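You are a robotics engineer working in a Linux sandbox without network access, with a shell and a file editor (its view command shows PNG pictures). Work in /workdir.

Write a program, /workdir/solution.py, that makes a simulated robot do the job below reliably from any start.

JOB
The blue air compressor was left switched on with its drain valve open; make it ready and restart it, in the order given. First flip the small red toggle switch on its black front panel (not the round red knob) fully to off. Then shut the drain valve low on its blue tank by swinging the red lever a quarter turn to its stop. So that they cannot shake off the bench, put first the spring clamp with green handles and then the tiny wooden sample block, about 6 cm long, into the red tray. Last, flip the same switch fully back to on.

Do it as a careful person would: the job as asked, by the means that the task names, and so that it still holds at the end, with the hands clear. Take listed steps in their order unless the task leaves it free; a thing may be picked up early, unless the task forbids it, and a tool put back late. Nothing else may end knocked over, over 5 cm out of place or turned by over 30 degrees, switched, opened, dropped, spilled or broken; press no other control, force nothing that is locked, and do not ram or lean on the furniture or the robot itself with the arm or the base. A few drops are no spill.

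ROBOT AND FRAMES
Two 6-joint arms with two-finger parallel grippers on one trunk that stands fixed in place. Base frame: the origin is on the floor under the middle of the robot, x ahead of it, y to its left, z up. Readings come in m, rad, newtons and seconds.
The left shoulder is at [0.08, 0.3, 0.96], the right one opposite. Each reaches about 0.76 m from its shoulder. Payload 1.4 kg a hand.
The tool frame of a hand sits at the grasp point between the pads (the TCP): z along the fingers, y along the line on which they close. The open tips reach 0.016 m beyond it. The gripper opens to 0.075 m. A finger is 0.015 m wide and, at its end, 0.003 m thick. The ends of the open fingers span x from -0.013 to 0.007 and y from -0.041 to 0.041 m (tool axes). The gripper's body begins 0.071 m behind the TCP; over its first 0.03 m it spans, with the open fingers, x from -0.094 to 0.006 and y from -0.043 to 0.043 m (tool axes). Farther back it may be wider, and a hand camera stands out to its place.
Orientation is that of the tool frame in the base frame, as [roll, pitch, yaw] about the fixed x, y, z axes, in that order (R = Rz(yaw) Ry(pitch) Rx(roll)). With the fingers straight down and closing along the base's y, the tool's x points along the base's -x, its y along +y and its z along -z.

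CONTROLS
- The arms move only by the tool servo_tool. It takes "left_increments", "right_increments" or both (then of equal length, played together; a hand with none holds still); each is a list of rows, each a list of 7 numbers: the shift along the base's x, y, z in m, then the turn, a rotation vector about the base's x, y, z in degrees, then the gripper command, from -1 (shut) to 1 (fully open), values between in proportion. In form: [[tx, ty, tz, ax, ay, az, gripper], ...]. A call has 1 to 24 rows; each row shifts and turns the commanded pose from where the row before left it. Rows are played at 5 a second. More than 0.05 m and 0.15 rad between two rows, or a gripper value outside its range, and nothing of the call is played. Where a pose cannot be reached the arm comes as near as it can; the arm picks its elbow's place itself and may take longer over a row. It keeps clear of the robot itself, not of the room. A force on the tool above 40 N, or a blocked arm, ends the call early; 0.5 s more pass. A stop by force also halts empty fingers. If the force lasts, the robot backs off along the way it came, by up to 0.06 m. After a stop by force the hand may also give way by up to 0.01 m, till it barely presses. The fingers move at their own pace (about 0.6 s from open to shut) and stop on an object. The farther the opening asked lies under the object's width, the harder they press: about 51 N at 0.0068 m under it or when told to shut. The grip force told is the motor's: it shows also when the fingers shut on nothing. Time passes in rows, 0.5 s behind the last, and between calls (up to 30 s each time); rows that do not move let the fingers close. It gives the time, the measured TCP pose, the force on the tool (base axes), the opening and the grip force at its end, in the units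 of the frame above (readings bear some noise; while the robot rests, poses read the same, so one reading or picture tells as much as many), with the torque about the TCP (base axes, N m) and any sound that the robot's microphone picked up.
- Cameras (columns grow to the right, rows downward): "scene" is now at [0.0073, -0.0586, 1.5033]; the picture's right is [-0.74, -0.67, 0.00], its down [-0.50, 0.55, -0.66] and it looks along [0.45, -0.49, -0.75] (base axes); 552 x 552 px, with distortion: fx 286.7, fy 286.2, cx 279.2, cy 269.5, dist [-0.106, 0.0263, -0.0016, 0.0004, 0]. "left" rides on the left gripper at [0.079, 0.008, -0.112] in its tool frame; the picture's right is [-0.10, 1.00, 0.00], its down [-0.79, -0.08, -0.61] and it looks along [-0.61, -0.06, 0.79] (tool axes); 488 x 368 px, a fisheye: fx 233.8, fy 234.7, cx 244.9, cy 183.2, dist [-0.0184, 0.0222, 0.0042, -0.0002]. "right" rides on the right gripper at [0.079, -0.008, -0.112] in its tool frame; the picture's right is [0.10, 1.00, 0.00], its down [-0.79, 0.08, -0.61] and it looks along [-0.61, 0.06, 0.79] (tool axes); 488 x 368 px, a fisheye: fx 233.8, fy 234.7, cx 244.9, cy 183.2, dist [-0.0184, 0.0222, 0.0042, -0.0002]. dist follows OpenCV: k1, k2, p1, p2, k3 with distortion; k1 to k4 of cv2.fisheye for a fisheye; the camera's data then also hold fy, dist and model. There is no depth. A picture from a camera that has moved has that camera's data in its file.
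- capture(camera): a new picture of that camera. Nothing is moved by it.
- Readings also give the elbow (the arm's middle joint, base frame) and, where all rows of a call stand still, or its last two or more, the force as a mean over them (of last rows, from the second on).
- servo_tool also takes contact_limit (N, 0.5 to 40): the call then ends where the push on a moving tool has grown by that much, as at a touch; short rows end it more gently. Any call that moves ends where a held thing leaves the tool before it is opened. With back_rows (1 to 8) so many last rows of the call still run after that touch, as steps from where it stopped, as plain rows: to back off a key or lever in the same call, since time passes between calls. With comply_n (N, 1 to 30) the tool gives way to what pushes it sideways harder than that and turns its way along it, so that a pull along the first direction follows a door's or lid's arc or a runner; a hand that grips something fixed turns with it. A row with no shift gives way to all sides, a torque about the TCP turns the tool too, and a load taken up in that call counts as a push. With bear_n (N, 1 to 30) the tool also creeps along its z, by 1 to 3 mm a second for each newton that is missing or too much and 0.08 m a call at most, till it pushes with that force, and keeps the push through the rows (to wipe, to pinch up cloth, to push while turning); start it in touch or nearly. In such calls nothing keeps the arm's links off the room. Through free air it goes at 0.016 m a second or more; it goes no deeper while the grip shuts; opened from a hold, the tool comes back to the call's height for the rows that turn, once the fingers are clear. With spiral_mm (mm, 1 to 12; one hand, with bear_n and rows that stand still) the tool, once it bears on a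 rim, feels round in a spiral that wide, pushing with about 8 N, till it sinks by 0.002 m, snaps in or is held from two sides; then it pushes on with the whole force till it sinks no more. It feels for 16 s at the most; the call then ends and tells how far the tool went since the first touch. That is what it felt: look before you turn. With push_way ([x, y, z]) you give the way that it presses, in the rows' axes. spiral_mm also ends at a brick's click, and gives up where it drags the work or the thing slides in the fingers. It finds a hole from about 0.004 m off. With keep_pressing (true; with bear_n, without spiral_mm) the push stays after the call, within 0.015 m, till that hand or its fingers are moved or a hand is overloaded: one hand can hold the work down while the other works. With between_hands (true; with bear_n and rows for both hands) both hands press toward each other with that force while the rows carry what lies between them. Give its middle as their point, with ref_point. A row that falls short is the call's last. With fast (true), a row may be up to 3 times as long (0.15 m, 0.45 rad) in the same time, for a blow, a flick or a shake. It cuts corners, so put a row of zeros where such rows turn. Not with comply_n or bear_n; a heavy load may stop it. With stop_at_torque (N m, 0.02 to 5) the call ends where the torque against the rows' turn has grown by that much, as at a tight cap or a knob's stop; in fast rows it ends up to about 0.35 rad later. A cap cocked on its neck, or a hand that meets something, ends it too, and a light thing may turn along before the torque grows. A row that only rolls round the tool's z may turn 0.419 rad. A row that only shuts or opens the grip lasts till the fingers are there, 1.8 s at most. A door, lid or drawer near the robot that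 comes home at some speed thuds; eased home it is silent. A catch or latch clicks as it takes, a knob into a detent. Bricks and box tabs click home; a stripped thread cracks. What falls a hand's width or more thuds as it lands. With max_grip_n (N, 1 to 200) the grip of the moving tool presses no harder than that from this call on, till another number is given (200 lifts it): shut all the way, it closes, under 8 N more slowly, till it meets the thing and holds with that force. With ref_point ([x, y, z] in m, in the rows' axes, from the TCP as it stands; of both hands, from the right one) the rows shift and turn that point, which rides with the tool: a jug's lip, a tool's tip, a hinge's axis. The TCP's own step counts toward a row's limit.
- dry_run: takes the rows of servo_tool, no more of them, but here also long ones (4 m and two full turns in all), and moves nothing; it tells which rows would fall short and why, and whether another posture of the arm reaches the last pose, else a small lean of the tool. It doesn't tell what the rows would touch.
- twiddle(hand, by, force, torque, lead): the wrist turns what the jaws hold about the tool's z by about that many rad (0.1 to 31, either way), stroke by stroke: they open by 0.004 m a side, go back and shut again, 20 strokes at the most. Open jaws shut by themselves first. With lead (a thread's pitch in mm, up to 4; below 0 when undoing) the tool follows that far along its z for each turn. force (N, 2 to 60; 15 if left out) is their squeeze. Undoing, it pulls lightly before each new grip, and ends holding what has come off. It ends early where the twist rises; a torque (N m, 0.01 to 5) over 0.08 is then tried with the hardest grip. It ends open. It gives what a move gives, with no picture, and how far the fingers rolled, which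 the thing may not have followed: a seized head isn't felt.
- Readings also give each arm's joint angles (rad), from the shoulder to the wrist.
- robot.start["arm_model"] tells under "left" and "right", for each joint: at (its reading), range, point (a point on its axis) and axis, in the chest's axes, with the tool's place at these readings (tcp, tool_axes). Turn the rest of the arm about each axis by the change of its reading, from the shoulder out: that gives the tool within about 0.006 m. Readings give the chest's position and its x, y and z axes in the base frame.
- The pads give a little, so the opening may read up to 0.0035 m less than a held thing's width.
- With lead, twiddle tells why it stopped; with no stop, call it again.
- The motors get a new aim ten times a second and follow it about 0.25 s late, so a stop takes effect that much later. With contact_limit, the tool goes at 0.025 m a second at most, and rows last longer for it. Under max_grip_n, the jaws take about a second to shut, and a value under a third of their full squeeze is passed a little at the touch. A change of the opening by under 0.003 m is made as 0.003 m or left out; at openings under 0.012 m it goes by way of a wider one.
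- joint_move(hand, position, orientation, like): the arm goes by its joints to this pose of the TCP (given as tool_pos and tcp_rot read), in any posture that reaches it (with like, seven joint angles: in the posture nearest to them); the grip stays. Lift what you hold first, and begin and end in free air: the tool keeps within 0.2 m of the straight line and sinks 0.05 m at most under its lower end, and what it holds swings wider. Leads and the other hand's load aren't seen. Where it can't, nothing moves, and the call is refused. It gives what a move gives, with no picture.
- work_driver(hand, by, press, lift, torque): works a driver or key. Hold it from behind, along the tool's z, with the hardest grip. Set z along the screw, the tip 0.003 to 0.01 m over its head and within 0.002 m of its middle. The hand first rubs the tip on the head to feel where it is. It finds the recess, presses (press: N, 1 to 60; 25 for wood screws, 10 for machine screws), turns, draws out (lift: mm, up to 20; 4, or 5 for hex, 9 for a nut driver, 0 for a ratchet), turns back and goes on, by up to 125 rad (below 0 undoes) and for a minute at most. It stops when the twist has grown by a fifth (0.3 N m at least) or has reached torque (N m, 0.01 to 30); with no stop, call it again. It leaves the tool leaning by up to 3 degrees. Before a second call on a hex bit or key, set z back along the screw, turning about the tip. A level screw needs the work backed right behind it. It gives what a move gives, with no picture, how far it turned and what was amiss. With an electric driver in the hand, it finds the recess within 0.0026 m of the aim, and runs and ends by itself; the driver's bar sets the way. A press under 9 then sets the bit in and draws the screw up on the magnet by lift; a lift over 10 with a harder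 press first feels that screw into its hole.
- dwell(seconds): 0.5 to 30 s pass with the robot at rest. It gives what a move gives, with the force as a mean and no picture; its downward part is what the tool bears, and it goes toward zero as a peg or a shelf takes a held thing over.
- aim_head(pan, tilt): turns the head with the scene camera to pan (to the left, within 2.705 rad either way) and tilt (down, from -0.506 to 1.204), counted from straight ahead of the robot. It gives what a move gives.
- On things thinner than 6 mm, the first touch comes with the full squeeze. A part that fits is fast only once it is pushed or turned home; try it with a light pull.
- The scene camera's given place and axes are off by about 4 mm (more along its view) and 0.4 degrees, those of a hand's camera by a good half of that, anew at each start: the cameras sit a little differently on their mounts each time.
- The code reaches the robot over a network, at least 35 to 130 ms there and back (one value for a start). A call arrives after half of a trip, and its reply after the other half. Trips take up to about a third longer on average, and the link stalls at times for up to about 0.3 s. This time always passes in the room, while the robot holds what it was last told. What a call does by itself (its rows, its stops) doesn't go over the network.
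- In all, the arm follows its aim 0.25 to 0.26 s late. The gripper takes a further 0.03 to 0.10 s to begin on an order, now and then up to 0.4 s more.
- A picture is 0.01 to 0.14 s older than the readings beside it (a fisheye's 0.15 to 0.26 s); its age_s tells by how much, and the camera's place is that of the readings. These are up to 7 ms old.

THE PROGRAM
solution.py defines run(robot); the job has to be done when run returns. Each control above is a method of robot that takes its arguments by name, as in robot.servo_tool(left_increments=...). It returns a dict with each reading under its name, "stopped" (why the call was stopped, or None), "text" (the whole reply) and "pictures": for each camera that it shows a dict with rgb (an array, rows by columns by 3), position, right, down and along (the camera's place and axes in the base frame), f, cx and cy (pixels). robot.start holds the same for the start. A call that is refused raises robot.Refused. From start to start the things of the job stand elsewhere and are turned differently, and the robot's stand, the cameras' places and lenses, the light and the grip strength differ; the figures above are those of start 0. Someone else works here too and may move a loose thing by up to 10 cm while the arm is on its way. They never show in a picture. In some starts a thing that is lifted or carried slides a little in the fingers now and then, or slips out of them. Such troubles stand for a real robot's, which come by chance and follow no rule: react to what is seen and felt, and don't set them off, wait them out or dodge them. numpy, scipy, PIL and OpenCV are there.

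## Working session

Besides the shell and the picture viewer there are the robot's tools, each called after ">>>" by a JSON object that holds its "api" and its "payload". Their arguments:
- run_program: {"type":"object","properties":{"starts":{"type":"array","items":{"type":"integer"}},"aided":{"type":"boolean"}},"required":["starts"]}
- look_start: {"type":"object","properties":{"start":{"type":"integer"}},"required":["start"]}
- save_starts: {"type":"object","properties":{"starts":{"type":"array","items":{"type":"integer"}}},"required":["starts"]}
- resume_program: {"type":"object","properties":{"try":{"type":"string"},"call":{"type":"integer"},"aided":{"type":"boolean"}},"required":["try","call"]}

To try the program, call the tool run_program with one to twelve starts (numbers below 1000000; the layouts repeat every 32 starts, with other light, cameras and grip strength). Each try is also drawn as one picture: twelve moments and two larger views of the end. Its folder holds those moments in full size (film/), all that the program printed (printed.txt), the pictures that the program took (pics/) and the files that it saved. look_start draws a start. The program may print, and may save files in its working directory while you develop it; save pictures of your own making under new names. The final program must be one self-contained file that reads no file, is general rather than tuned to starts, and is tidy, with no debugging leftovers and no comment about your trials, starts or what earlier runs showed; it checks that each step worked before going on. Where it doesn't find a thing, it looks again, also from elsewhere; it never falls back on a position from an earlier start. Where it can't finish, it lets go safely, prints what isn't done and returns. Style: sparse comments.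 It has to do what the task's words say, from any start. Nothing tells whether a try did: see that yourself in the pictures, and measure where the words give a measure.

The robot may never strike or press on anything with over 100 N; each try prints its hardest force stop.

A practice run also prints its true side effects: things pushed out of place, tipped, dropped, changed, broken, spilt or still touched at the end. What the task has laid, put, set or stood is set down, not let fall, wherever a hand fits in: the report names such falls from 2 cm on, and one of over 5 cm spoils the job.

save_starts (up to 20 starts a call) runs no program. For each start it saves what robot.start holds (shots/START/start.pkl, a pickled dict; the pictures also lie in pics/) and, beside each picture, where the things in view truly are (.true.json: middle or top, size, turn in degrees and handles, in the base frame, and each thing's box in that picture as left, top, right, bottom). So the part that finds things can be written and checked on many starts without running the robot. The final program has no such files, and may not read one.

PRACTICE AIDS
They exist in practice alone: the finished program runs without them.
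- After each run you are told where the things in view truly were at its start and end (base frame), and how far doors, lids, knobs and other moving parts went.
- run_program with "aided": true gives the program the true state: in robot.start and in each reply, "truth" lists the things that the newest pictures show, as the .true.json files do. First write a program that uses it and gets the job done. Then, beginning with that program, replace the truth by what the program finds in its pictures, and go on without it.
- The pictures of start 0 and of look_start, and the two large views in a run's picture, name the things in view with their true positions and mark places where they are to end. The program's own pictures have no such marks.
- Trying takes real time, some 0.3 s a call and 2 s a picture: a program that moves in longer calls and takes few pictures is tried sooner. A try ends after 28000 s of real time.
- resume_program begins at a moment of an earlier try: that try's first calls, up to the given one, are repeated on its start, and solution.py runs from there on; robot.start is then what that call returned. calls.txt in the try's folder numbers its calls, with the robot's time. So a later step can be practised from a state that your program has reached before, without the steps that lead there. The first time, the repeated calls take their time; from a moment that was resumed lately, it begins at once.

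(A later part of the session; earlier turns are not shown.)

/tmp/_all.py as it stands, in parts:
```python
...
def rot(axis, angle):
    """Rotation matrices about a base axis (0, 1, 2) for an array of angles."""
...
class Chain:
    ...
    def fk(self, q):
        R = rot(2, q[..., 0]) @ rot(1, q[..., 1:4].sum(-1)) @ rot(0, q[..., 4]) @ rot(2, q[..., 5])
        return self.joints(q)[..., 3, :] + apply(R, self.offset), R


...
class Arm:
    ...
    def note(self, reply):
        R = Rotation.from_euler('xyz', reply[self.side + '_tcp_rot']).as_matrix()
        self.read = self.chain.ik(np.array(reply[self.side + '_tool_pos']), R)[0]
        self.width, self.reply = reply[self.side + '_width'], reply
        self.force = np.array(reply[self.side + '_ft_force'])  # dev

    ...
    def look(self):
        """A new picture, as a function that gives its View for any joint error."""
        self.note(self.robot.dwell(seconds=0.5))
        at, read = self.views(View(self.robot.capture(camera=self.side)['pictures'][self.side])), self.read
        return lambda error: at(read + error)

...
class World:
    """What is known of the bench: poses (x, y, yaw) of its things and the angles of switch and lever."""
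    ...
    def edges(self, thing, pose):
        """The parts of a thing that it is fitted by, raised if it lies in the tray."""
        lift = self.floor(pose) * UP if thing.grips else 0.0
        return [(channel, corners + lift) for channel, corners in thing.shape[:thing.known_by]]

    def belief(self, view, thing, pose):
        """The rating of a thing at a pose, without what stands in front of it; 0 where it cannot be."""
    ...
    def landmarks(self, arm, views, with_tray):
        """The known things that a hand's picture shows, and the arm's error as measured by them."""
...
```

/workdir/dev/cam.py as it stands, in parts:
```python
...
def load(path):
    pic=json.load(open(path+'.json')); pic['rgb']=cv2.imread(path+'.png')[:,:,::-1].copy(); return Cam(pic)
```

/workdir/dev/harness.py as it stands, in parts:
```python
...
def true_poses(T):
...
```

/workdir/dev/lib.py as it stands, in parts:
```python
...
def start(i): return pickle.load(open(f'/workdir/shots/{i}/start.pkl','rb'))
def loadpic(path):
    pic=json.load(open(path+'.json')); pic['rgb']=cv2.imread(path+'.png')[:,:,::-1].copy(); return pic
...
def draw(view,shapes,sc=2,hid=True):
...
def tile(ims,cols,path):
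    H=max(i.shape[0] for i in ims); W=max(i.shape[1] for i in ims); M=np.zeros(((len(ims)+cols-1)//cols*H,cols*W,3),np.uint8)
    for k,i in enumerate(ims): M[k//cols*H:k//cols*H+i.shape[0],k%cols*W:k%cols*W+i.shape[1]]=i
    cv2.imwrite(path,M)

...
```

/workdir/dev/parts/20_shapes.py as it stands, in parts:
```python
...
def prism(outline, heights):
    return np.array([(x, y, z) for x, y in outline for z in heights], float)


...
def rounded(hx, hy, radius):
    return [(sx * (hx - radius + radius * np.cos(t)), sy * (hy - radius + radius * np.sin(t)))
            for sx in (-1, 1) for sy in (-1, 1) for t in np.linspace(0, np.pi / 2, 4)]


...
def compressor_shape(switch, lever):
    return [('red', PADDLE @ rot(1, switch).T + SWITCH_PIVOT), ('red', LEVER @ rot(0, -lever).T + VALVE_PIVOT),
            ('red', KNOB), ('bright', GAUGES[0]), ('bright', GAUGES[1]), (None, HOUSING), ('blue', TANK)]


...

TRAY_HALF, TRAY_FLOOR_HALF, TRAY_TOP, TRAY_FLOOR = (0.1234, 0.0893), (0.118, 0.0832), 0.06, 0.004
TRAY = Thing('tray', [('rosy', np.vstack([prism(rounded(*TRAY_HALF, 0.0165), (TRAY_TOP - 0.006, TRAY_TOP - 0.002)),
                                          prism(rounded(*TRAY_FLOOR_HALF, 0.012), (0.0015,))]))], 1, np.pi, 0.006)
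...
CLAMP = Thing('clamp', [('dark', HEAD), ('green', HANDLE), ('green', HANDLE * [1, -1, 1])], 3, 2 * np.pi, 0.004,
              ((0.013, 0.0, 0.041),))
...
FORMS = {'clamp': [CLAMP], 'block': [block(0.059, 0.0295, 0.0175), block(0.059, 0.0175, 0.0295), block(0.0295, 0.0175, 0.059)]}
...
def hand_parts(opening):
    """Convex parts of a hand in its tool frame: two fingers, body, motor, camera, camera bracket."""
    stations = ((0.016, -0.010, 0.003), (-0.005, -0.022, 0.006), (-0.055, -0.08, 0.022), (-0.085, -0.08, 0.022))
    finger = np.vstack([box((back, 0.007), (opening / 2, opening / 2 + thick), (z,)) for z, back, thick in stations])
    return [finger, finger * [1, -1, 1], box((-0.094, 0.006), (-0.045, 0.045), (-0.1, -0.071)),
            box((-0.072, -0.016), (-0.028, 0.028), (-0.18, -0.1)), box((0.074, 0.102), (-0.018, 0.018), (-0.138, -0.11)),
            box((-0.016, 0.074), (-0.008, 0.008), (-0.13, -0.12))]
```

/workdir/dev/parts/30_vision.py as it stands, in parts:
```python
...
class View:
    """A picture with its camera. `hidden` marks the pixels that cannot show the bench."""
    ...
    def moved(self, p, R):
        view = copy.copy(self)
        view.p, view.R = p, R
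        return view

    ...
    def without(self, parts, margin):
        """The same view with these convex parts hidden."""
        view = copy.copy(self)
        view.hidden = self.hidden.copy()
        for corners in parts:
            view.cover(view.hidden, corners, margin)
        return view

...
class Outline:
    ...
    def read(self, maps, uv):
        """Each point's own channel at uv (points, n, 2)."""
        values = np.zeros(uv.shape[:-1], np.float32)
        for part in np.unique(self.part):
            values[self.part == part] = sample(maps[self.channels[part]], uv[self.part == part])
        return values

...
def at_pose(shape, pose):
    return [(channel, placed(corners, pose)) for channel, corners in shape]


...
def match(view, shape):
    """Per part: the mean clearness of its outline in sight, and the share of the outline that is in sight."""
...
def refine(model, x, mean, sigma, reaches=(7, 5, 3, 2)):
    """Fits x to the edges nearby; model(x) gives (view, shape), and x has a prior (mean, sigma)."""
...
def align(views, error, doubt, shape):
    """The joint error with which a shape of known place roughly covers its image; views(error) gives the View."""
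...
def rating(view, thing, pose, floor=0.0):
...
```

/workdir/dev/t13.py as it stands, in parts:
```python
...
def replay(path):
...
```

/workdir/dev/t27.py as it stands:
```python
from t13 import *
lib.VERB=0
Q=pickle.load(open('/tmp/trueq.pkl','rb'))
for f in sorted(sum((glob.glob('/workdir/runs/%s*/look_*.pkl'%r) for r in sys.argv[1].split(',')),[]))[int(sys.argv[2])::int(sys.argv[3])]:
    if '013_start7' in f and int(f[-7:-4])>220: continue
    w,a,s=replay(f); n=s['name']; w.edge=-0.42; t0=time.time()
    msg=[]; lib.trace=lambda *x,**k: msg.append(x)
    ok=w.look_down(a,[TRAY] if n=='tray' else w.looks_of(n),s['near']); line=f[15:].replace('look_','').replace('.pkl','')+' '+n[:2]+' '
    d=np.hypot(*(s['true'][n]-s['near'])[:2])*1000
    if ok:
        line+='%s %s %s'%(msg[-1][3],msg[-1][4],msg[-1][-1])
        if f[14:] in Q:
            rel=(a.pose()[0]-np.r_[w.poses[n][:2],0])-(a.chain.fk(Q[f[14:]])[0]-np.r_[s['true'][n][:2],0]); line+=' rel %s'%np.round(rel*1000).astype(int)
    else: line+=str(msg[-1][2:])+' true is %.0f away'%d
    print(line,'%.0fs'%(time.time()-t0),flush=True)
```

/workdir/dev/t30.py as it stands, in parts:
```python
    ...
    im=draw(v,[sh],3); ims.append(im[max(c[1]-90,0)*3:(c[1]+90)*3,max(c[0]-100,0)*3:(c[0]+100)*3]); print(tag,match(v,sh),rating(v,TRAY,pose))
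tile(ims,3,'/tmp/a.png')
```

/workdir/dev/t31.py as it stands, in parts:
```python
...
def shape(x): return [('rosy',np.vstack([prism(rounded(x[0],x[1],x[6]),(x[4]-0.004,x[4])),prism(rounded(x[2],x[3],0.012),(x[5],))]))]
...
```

```bash
cd /workdir/dev && python - <<'E'
p='parts/20_shapes.py'; s=open(p).read()
s=s.replace("(0.1234, 0.0893), (0.118, 0.0832), 0.06, 0.004","(0.1244, 0.0893), (0.1188, 0.084), 0.0605, 0.004")
s=s.replace("prism(rounded(*TRAY_HALF, 0.0165), (TRAY_TOP - 0.006, TRAY_TOP - 0.002))","prism(rounded(*TRAY_HALF, 0.016), (TRAY_TOP - 0.004, TRAY_TOP))")
open(p,'w').write(s)
E
cat > ba3.py <<'E'
# true hand poses of all hand pictures (panel looks too), by a free camera fit against the true places
from t13 import *
lib.VERB=0
out={}
for d in sorted(glob.glob('/workdir/runs/01[2-9]*')+glob.glob('/workdir/runs/0[2-9]*')):
    if len(sys.argv)>1 and not any(k in d for k in sys.argv[1].split(',')): continue
    log=pickle.load(open(d+'/log.pkl','rb')); n0=int(d.split('start')[1])
    class R: start=start(n0%32 if n0>71 else n0)
    w=World(R); TT={}
    caps=[n for n,(name,kw,r) in enumerate(log) if name=='capture']; pics=sorted(glob.glob(d+'/pics/*.png'))[3:]
    for n,f in zip(caps,pics):
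        side=log[n][1]['camera']
        for t in log[n][2].get('truth') or []: TT[t['name']]=t
        if side=='scene' or ('start7' in d and n>160): continue
        a=w.arms[side=='right']; a.note(log[n-1][2]); pic=loadpic(f[:-4]); v0=View(pic); p,Rr=a.chain.fk(a.read)
        cam=v0.moved(Rr.T@(v0.p-p),Rr.T@v0.R).without(hand_parts(a.width)[:3],4)
        T=true_poses(TT); held=log[n-1][2][side+'_gripper_force']>5
        if 'compressor' not in T: continue
        sh=at_pose(compressor_shape(np.radians(TT['compressor switch']['now']),np.radians(abs(TT['tank drain valve']['now']))),T['compressor'])+at_pose(TRAY.shape,T['tray'])
        free=lambda p: np.abs((p[:2]-T['tray'][:2])@rot(2,T['tray'][2])[:2,:2]/[.13,.095]).max()>1
        if not held:
            if 'clamp' in T and free(T['clamp']): sh=at_pose(CLAMP.shape,T['clamp'])+sh
            if 'block' in T and free(T['block']): sh=at_pose(FORMS['block'][0].shape[:1],T['block'])+sh
        def views(x):
            Rt=Rr@Rotation.from_rotvec(x[3:]).as_matrix(); return cam.moved(p+x[:3]+Rt@cam.p,Rt@cam.R)
        sig=np.r_[[.012]*3,[.06]*3]; x=align(views,np.zeros(6),sig,sh); x=refine(lambda x:(views(x),sh),x,np.zeros(6),sig,(12,8,6,4,3,2))
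        c,s=match(views(x),sh)
        if c@s<1.2: continue
        out.setdefault((d[14:],side),[]).append((n,a.read,x,held,a.chain))
        print(d[14:],side[0],n,'L' if held else ' ',np.round(a.read,1),'dp',np.round(x[:3]*1000).astype(int),'dr',np.round(x[3:]*1000).astype(int),'%.1f'%(c@s))
pickle.dump({k:[e[:4] for e in v] for k,v in out.items()},open('/tmp/err.pkl','wb'))
E
python ba3.py | sort -s -k1,2 | cut -c1-120
```

```text
012_start9 r 14   [ 0.5  0.8  1.  -0.2  0.5 -1.5] dp [-5  5  0] dr [13 16 -7] 3.7
012_start9 r 17   [ 0.5  0.9  0.8 -0.1  0.5 -1.5] dp [-8  8 -1] dr [21 15  1] 3.4
012_start9 r 32   [ 0.5  0.8  1.  -0.2  0.5 -1.4] dp [-6  7  0] dr [  6  11 -13] 3.6
012_start9 r 35   [ 0.6  1.   0.9 -0.1  0.5 -1.6] dp [-5  5 -2] dr [ 12  12 -12] 5.2
012_start9 r 40   [ 0.5  1.1  0.7 -0.   0.5 -1.6] dp [-6  5 -3] dr [10 22 -6] 4.4
012_start9 r 48   [ 0.6  1.   1.  -0.1  0.5 -1.6] dp [-5  4 -2] dr [  6  11 -15] 5.2
012_start9 r 55   [ 0.5  1.1  0.7 -0.   0.5 -1.6] dp [-6  6 -2] dr [13 19 -5] 4.5
012_start9 r 73   [ 0.6  1.   1.  -0.1  0.5 -1.6] dp [-5  5 -1] dr [  8  11 -15] 5.3
012_start9 r 76   [ 0.5  1.   1.  -0.1  0.5 -1.4] dp [-5 10 -1] dr [20 11 -9] 4.0
012_start9 r 83   [ 0.5  1.1  0.8 -0.   0.5 -1.4] dp [-6  7  0] dr [  6   1 -13] 3.3
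012_start9 r 99   [ 0.5  1.   1.  -0.1  0.5 -1.4] dp [-5  6 -1] dr [ 10   9 -11] 5.0
012_start9 r 107   [ 0.7  0.5  0.9  1.1 -0.1 -0.2] dp [-1  7  0] dr [ 40  -8 -30] 7.5
012_start9 r 111   [ 0.7  0.8  0.6  1.2 -0.1 -0.3] dp [-1  7  0] dr [ 32  -9 -32] 5.9
012_start9 r 122 L [-0.   0.6  0.6  1.7 -0.4 -1.6] dp [-3  5 -1] dr [  2  20 -34] 4.9
012_start9 r 134   [ 0.1  0.6  0.7  1.5 -0.4 -1.1] dp [-2 12 -1] dr [ 22  24 -37] 2.6
012_start9 r 141   [ 0.5 -0.1  1.7  1.2  0.4  1.4] dp [ 4 -1  4] dr [-18 -39 -15] 6.2
012_start9 r 144   [0.5 0.1 1.6 1.2 0.4 1.4] dp [4 1 3] dr [-18 -41 -18] 5.0
012_start9 r 148   [ 0.5  0.8  1.2 -0.5  0.3 -1.5] dp [-6  9 -1] dr [12  9 -3] 4.0
012_start9 r 155   [ 0.5  0.9  1.1 -0.4  0.4 -1.5] dp [-6  7  0] dr [14 12 -2] 4.0
012_start9 r 172   [ 0.5  0.8  1.2 -0.4  0.4 -1.5] dp [-5  5  0] dr [ 12  19 -11] 3.9
013_start0 r 12   [-0.3  0.7  1.3 -0.5  0.7 -1.5] dp [ 11   3 -16] dr [-54  -3 -73] 4.0
013_start0 r 15   [-0.2  0.6  1.5 -0.6  0.8 -1.5] dp [ 11   3 -16] dr [-58  -1 -86] 4.3
013_start0 r 18   [-0.3  0.7  1.2 -0.5  0.7 -1.5] dp [ 12   7 -16] dr [-52  14 -73] 3.4
013_start0 r 29   [-0.3  0.6  1.4 -0.5  0.8 -1.5] dp [ 11   3 -15] dr [-57   0 -89] 3.7
013_start0 r 32   [-0.3  0.7  1.2 -0.5  0.8 -1.5] dp [ 12   6 -15] dr [-51   7 -79] 3.5
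013_start0 r 47   [-0.3  0.6  1.3 -0.5  0.8 -1.5] dp [ 11   3 -14] dr [-56   1 -90] 3.5
013_start0 r 50   [-0.2  0.8  1.3 -0.2  0.7 -1.7] dp [  9   4 -13] dr [-64 -21 -84] 5.2
013_start0 r 53   [-0.3  0.8  1.2 -0.2  0.7 -1.7] dp [ 14   7 -15] dr [-42   2 -64] 4.2
013_start0 r 63   [-0.2  0.8  1.3 -0.3  0.8 -1.6] dp [ 10   4 -13] dr [-50  -8 -90] 5.5
013_start0 r 70   [-0.3  0.9  1.2 -0.3  0.7 -1.6] dp [ 11   5 -14] dr [-62 -12 -78] 4.7
013_start0 r 89   [-0.3  0.8  1.4 -0.4  0.7 -1.6] dp [ 11   3 -15] dr [-50  -3 -80] 5.5
013_start0 r 92   [-0.2  0.9  1.2 -0.2  0.9 -1.5] dp [  9   4 -12] dr [-51  -3 -95] 5.2
013_start0 r 95   [-0.3  0.9  1.1 -0.2  0.8 -1.5] dp [ 10   7 -12] dr [-62 -20 -99] 4.4
013_start0 r 104   [-0.2  0.9  1.2 -0.3  0.9 -1.5] dp [  9   4 -13] dr [-57  -5 -98] 5.1
013_start0 r 107   [-0.3  0.9  1.1 -0.2  0.8 -1.5] dp [ 11   6 -12] dr [-58 -20 -97] 4.4
013_start0 r 118   [-0.2  0.9  1.2 -0.3  0.9 -1.5] dp [  9   4 -13] dr [-54  -4 -97] 5.1
013_start0 r 125   [-0.3  0.9  1.1 -0.2  0.8 -1.5] dp [ 10   6 -13] dr [-60 -17 -99] 4.3
013_start0 r 134   [-0.2  0.9  1.2 -0.3  0.9 -1.5] dp [  9   5 -12] dr [-61  -7 -98] 5.0
013_start0 r 138   [-0.3  0.9  1.1 -0.2  0.8 -1.5] dp [  9   4 -12] dr [-61 -16 -97] 4.5
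013_start0 r 155   [-0.2  0.9  1.2 -0.3  0.9 -1.5] dp [  9   4 -11] dr [-56  -5 -95] 5.4
013_start0 r 164   [ 0.   0.1  1.4  1.3  0.  -1.3] dp [-1 -5  0] dr [-75 -21 -23] 2.7
013_start0 r 168   [ 0.   0.3  1.4  1.3  0.  -1.3] dp [-1  1  6] dr [-43  30 -22] 1.6
013_start0 r 180 L [-0.7  0.7  0.6  1.6  0.   1.7] dp [ 1 14 -6] dr [ 81   3 -46] 1.6
013_start0 r 195   [-0.8  0.7  0.5  1.7  0.   1.6] dp [ 3 16 -7] dr [ 82  12 -43] 2.1
013_start0 r 202   [-0.6 -0.1  1.7  1.1  0.1  0.2] dp [-3 10 -7] dr [  4  62 -38] 2.7
013_start0 r 206   [-0.6  0.1  1.6  1.2  0.1  0.2] dp [-2 13 -3] dr [ -1  59 -47] 1.4
013_start0 r 218 L [-0.8  0.1  1.4  1.2  0.   0.1] dp [ 2 17 -7] dr [  3  61 -35] 2.1
013_start0 r 226   [-0.8  0.4  1.   1.3  0.   0. ] dp [ 3 16 -7] dr [ -1  65 -36] 2.3
013_start0 r 229   [-0.4  0.5  1.7 -0.7  0.4 -1.5] dp [ 11   3 -18] dr [-74   5 -65] 4.1
013_start0 r 233   [-0.4  0.6  1.5 -0.6  0.4 -1.6] dp [ 11   2 -18] dr [-71  -1 -55] 4.0
013_start0 r 249   [-0.4  0.5  1.7 -0.7  0.4 -1.6] dp [ 12   2 -17] dr [-78   0 -72] 4.0
013_start16 r 13   [ 0.5  0.5  1.5 -0.4  0.5 -1.6] dp [-4 -1 -1] dr [21 -3 21] 4.5
013_start16 r 16   [ 0.5  0.6  1.4 -0.4  0.5 -1.6] dp [-5  0 -1] dr [20 -8 23] 3.8
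013_start16 r 32   [ 0.5  0.5  1.5 -0.4  0.5 -1.6] dp [-4 -2 -2] dr [23 -4 22] 4.0
013_start16 r 35   [ 0.7  1.1  0.8 -0.1  1.1 -1.6] dp [ 0 -5 -4] dr [ 13 -22  25] 5.2
013_start16 r 40   [ 0.6  1.2  0.7  0.   1.1 -1.6] dp [-2 -4 -6] dr [ 9 -8 28] 4.9
013_start16 r 48   [ 0.7  1.1  0.8 -0.   1.1 -1.6] dp [ 0 -4 -7] dr [18 -5 32] 5.4
013_start16 r 55   [ 0.6  1.2  0.7  0.   1.  -1.6] dp [-1 -1 -5] dr [19 -9 39] 4.9
013_start16 r 78   [ 0.7  1.1  0.8  0.   1.1 -1.6] dp [ 0 -4 -5] dr [18 -6 32] 5.4
013_start16 r 81   [ 0.6  1.   1.  -0.   0.9 -1.4] dp [-1  0 -5] dr [ 17 -16  35] 4.6
013_start16 r 84   [ 0.6  1.   0.9  0.   0.9 -1.4] dp [-6 -1 -2] dr [-23 -35  11] 4.2
013_start16 r 96   [ 0.6  1.   1.  -0.   1.  -1.4] dp [ 0 -3 -5] dr [ 14 -13  34] 5.0
013_start16 r 104   [0.6 0.4 1.1 1.2 0.1 0.3] dp [-4  4  4] dr [-35 -15  12] 3.8
013_start16 r 107   [0.6 0.9 0.5 1.4 0.1 0.2] dp [-1  9 -1] dr [-10 -27   7] 2.8
013_start16 r 118 L [ 0.1 -0.2  1.7  1.1  0.1  0.3] dp [0 6 1] dr [-38 -16  21] 5.4
013_start16 r 143   [0.6 0.5 1.  1.2 0.1 0.3] dp [-5  3  5] dr [-48 -11  16] 3.4
013_start16 r 148   [ 0.5  0.9  0.5  1.4 -0.1  0.2] dp [ 1  9 -1] dr [ 11 -28   1] 2.6
013_start16 r 162 L [ 0.1 -0.2  1.7  1.1 -0.   0.1] dp [-2  7  2] dr [-28 -25  18] 2.6
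013_start16 r 185   [0.6 0.3 1.4 0.9 0.1 0.2] dp [-4  5  3] dr [-28 -22  15] 3.8
013_start16 r 188   [0.5 0.8 0.7 1.2 0.1 0.2] dp [ 4  9 -2] dr [ 15 -26  11] 2.8
013_start16 r 200 L [ 0.1 -0.4  1.9  0.9  0.1  0.2] dp [-2  7  2] dr [-29 -24  18] 2.8
013_start16 r 211   [-0.  -0.4  1.9  0.8 -0.  -0. ] dp [-2  7  3] dr [-22 -29  15] 4.0
013_start16 r 221   [ 0.5 -0.4  1.9  1.1  0.2  0.9] dp [-4  7  6] dr [-28   1  21] 3.3
013_start16 r 224   [ 0.5 -0.1  1.9  1.1  0.2  0.9] dp [-4  8  4] dr [-30   3  21] 2.8
013_start16 r 245   [ 0.5  0.6  1.5 -0.6  0.5 -1.6] dp [-3 -3  0] dr [ 12 -15   6] 3.8
013_start16 r 248   [ 0.5  0.7  1.4 -0.5  0.5 -1.6] dp [-5 -1  0] dr [ 16 -14  19] 3.8
013_start16 r 266   [ 0.5  0.6  1.5 -0.6  0.5 -1.6] dp [-3 -3  0] dr [ 11 -22   7] 3.7
013_start4 l 12   [-0.4  0.6  1.3 -0.4 -0.4 -1.6] dp [  9   6 -18] dr [-59  19  11] 3.8
013_start4 l 15   [-0.4  0.7  1.2 -0.3 -0.4 -1.6] dp [  8   2 -18] dr [-51  32  16] 3.4
013_start4 l 30   [-0.4  0.6  1.4 -0.4 -0.4 -1.6] dp [  9   5 -19] dr [-58  17  15] 4.0
013_start4 l 33   [-0.3  0.7  1.4 -0.5 -0.1 -1.9] dp [  7   5 -17] dr [-64  -6  -7] 5.1
013_start4 l 36   [-0.3  0.8  1.3 -0.4 -0.1 -1.9] dp [  7   5 -18] dr [-63 -13 -12] 4.7
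013_start4 l 53   [-0.3  0.7  1.5 -0.5 -0.1 -1.9] dp [  7   5 -19] dr [-64  -1 -11] 5.4
013_start4 l 56   [-0.2  0.8  1.4 -0.5 -0.  -1.8] dp [  7   5 -17] dr [-62   0 -16] 5.1
013_start4 l 61   [-0.2  0.9  1.3 -0.4 -0.  -1.8] dp [  8   8 -17] dr [-62 -14 -19] 4.7
013_start4 l 75   [-0.2  0.8  1.5 -0.5  0.  -1.8] dp [  7   5 -17] dr [-65  -2 -17] 5.1
013_start4 l 132   [ 0.4 -0.8  2.   1.2  0.   0.5] dp [ 1 -5 -4] dr [ 43  31 -30] 2.1
013_start4 l 145   [ 0.2 -0.9  2.   1.3 -0.   0.2] dp [ 0 -4 -3] dr [ 30  36 -25] 2.6
013_start4 l 159   [-0.4  0.6  1.5 -0.6 -0.4 -1.5] dp [ 11   5 -18] dr [-55  25  10] 4.2
013_start4 l 163   [-0.4  0.7  1.3 -0.5 -0.4 -1.5] dp [  9   2 -20] dr [-55  26  15] 4.0
013_start4 l 178   [-0.4  0.6  1.5 -0.6 -0.4 -1.5] dp [ 11   5 -17] dr [-57  18  11] 4.0
013_start4 r 84   [0.9 0.5 1.2 0.7 0.1 0.2] dp [-7  1  1] dr [ 20 -24 -41] 6.8
013_start4 r 87   [0.9 0.9 0.6 0.9 0.1 0.2] dp [-6  3 -1] dr [ 24 -18 -39] 5.9
013_start4 r 94 L [ 0.4  0.8  0.6  1.4 -0.7 -1.1] dp [0 6 0] dr [ 12  12 -46] 5.2
013_start4 r 106   [ 0.3  0.9  0.4  1.4 -0.7 -1.1] dp [2 2 0] dr [  7   4 -47] 5.3
013_start4 r 114   [0.8 0.4 1.  1.6 0.5 1.8] dp [-4  6  0] dr [-39 -33 -23] 5.2
013_start4 r 117   [0.8 0.6 1.  1.5 0.5 1.7] dp [-4  5  1] dr [-38 -32 -25] 4.1
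013_start7 l 11   [ 0.4  0.4  1.7 -0.5 -0.3 -1.6] dp [  3   2 -12] dr [-46   7  22] 3.9
013_start7 l 15   [ 0.5  0.5  1.5 -0.5 -0.3 -1.6] dp [  4  -2 -12] dr [-44  19  30] 3.4
013_start7 l 31   [ 0.4  0.4  1.7 -0.5 -0.4 -1.6] dp [  4   2 -12] dr [-47  -2  30] 3.5
013_start7 l 34   [ 0.6  0.6  1.7 -0.6 -0.  -1.9] dp [  4  -2 -13] dr [-46 -10   9] 4.9
013_start7 l 37   [ 0.6  0.7  1.6 -0.6 -0.  -1.9] dp [  3  -2 -13] dr [-52  -7  11] 4.5
013_start7 l 54   [ 0.6  0.6  1.7 -0.6 -0.  -1.9] dp [  4  -2 -12] dr [-48  -8   7] 5.1
013_start7 l 57   [ 0.6  0.6  1.7 -0.4  0.1 -1.7] dp [  3  -2 -13] dr [-44   0   3] 4.3
013_start7 l 60   [ 0.6  0.7  1.5 -0.4  0.1 -1.7] dp [  1   1 -12] dr [-45  -2   3] 4.1
013_start7 l 73   [ 0.6  0.6  1.7 -0.4  0.1 -1.7] dp [  1   2 -13] dr [-53  24  22] 4.5
013_start7 l 87   [ 0.2  0.5  0.8  1.3 -0.  -0. ] dp [ 0 -1 -4] dr [14 33  4] 5.3
013_start7 l 90   [ 0.2 -0.2  1.4  1.7 -0.  -0. ] dp [-2 -1 -4] dr [26 20 12] 3.0
013_start7 l 93   [ 0.1  0.2  1.1  1.6 -0.  -0. ] dp [-2  1 -1] dr [25 27  8] 7.2
013_start7 l 96   [ 0.3 -0.4  2.   0.7 -0.2 -0.4] dp [ 0 -5 -5] dr [-2 39 20] 8.3
013_start7 l 101   [ 0.4  0.1  1.7  0.7 -0.2 -0.3] dp [ 1 -1 -6] dr [ 5 30 18] 3.5
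013_start7 l 124   [ 0.2  0.5  0.7  1.4 -0.  -0. ] dp [ 1 -1 -2] dr [18 36  4] 6.0
013_start7 l 127   [ 0.2 -0.3  1.5  1.7  0.   0. ] dp [-3 -1 -4] dr [28 19 12] 2.2
013_start7 l 130   [ 0.1  0.1  1.1  1.6 -0.  -0. ] dp [-2  1  0] dr [24 29  7] 7.2
013_start7 l 133   [ 0.7 -0.1  1.3  1.6 -0.   0. ] dp [ 0 -1 -2] dr [36 36 12] 5.1
013_start7 l 136   [ 0.5  0.3  0.8  1.7 -0.  -0. ] dp [-1 -1 -1] dr [25 33  3] 5.6
013_start7 l 139   [ 0.4 -0.   1.6  0.9 -0.2 -0.6] dp [-2 -3 -5] dr [-5 28 16] 5.3
013_start7 l 142   [ 0.5  0.4  1.2  1.  -0.2 -0.4] dp [ 3 -1 -5] dr [10 20 22] 2.4
013_start7 l 153 L [ 0.2  0.4  1.1  1.1 -0.2 -0.6] dp [-1 -1 -5] dr [-3 38 15] 1.6
```

```bash
cd /workdir/dev && python ba2.py >/dev/null; (python t27.py 012,013 0 2 > /tmp/o0 2>&1 &) ; python t27.py 012,013 1 2 > /tmp/o1 2>&1; sleep 8; sort /tmp/o0 /tmp/o1 | cut -c4-100
```

```text
start9/108 cl 1.13 marks 5 off 8 -1 1 rel [-1 -5  3] 0s
start9/112 cl 1.07 marks 5 off 8 -3 1 rel [-2 -3  1] 0s
start9/123 tr 1.13 marks 5 off 8 -1 0 rel [ 0 -1 -2] 0s
start9/135 cl 1.09 marks 6 off 6 3 0 rel [ 0 -8  1] 0s
start9/142 bl 1.07 marks 6 off 5 -1 -0 rel [0 0 1] 0s
start9/145 bl 1.02 marks 6 off 5 -2 1 rel [-1  1  1] 0s
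start0/165 cl 0.98 marks 0 off -8 11 2 rel [-1  1 -1] 1s
start0/169 cl 1.01 marks 0 off 6 -1 2 rel [-4  2  1] 0s
start0/181 tr 1.00 marks 0 off -6 -19 1 rel [-4  4  0] 0s
start0/196 cl 0.96 marks 0 off -1 -12 3 rel [-4  4  5] 0s
start0/203 bl 1.14 marks 6 off 10 -9 1 rel [-2 -1 -1] 0s
start0/207 bl 1.14 marks 6 off 8 -8 1 rel [-2  0  1] 0s
start0/219 tr 1.15 marks 5 off 4 -9 2 rel [-3 -4 -1] 0s
start0/227 bl 1.05 marks 6 off 11 -7 1 rel [-2 -1 -4] 0s
start16/105 cl 1.03 marks 6 off 2 -4 -1 rel [-2  0  4] 0s
start16/108 cl 0.96 marks 0 off 5 -5 -1 rel [ 6  3 -4] 0s
start16/119 tr 1.00 marks 5 off 4 -1 -0 rel [0 1 0] 0s
start16/144 cl 1.01 marks 6 off 1 -3 -1 rel [-3  0  4] 0s
start16/149 cl 0.98 marks 0 off 4 -4 1 rel [ 3  3 -2] 0s
start16/163 tr 1.02 marks 5 off 4 -2 0 rel [0 1 0] 0s
start16/186 cl 1.07 marks 6 off 1 -3 -1 rel [-4 -1  4] 0s
start16/189 cl 0.95 marks 0 off 0 -4 1 rel [ 4  3 -2] 0s
start16/201 tr 0.90 marks 5 off 4 -4 0 rel [0 2 0] 0s
start16/212 cl ('NOT SEEN 0.55',) true is 8 away 1s
start16/222 bl 1.12 marks 6 off -1 -6 0 rel [0 1 0] 0s
start16/225 bl 1.14 marks 6 off 0 -5 -1 rel [-1  1  1] 0s
start16/233 tr 1.12 marks 0 off -1 -1 -0 rel [0 3 0] 0s
start16/242 bl 1.13 marks 0 off -1 -4 0 rel [0 4 0] 0s
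start4/085 cl 1.13 marks 5 off 5 -5 0 rel [-2 -1  6] 0s
start4/088 cl 1.11 marks 0 off 8 -0 0 rel [-1 -1  1] 0s
start4/095 tr 1.15 marks 5 off -1 -9 1 rel [0 5 0] 0s
start4/107 cl 1.07 marks 6 off -1 3 1 rel [ 1 -4  0] 0s
start4/115 bl 1.12 marks 6 off -2 -8 -0 rel [-1  2  4] 0s
start4/118 bl 1.13 marks 6 off -2 -6 -1 rel [0 1 1] 0s
start4/126 bl ('NOT SEEN 0.15',) true is 485 away 1s
start4/133 bl ('NOT SEEN 0.15',) true is 459 away 1s
start4/146 bl ('NOT SEEN 0.27',) true is 418 away 1s
start7/088 cl ('NOT SEEN 0.07',) true is 214 away 1s
start7/091 cl ('NOT SEEN 0.15',) true is 166 away 1s
start7/094 cl 0.81 marks 6 off 6 -1 1 rel [ 1  1 -4] 1s
start7/097 cl 1.04 marks 6 off 6 2 -0 rel [ 0  1 -1] 0s
start7/102 cl 0.88 marks 6 off 3 -3 0 rel [ 3  3 -2] 0s
start7/125 cl ('NOT SEEN 0.14',) true is 201 away 1s
start7/128 cl ('NOT SEEN 0.15',) true is 225 away 1s
start7/131 cl ('NOT SEEN 0.42',) true is 167 away 1s
start7/134 cl ('NOT SEEN 0.20',) true is 156 away 1s
start7/137 cl 0.87 marks 6 off 8 1 0 rel [-2 -2 -3] 1s
start7/140 cl 1.04 marks 6 off 9 2 -0 rel [ 0  2 -2] 0s
start7/143 cl 0.91 marks 6 off 6 -6 0 rel [ 3  5 -3] 0s
start7/154 tr 1.12 marks 0 off 6 -2 1 rel [-1 -1 -2] 0s
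start7/181 cl ('NOT SEEN 0.14',) true is 192 away 1s
start7/184 cl ('NOT SEEN 0.15',) true is 233 away 1s
start7/187 cl ('NOT SEEN 0.33',) true is 171 away 1s
start7/190 cl ('NOT SEEN 0.21',) true is 165 away 1s
start7/193 cl 0.83 marks 6 off 7 1 -0 1s
start7/196 cl 1.01 marks 6 off 5 1 -0 0s
start7/200 cl 0.90 marks 6 off 4 -4 -0 0s
start7/212 tr 0.97 marks 5 off 5 -0 1 0s
```

```bash
cd /workdir/dev && cat > t28.py <<'E'
from t13 import *
ims=[]
for f in ('013_start16/look_212','013_start0/look_196','012_start9/look_135','013_start4/look_107'):
    w,a,s=replay(f'/workdir/runs/{f}.pkl'); w.edge=-0.42
    views=a.look(); marks,error=w.landmarks(a,views,True)
    th=CLAMP; near=s['near']; edges,guess=w.edges(th,near),np.r_[error,near]
    x=refine(lambda x:(views(x[:6]),at_pose(edges,x[6:])+marks),guess,guess,np.r_[a.DOUBT,0.006,.006,.06],(10,7,5,3,2))
    v=views(x[:6]); print(x, match(v,at_pose(edges,x[6:])), w.belief(v,th,x[6:]), rating(v,th,x[6:],0.004))
    ims.append(draw(v,[at_pose(edges,x[6:])+marks],2))
tile(ims,2,'/tmp/a.png')
E
python t28.py
```

```text
[-0.004 -0.039  0.034 -0.03  -0.013  0.009  0.456 -0.312  6.295] (array([0.837, 0.387, 0.333]), array([1., 1., 1.])) 0.0 0.4103367739627438
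[-0.003  0.021 -0.031  0.04  -0.026 -0.072  0.433 -0.62   3.937] (array([0.684, 0.783, 1.   ]), array([1.   , 1.   , 0.905])) 0.8065933256760132 0.8065933256760132
[ 0.024  0.009 -0.013 -0.008  0.033 -0.012  0.553 -0.201  4.451] (array([0.855, 0.952, 0.91 ]), array([1., 1., 1.])) 0.9431129444278776 0.9431129444278776
[ 0.005 -0.006  0.011 -0.003  0.011 -0.043  0.545 -0.057  4.708] (array([0.613, 0.965, 0.995]), array([0.495, 1.   , 1.   ])) 0.9187985933962322 0.9187985933962322
```

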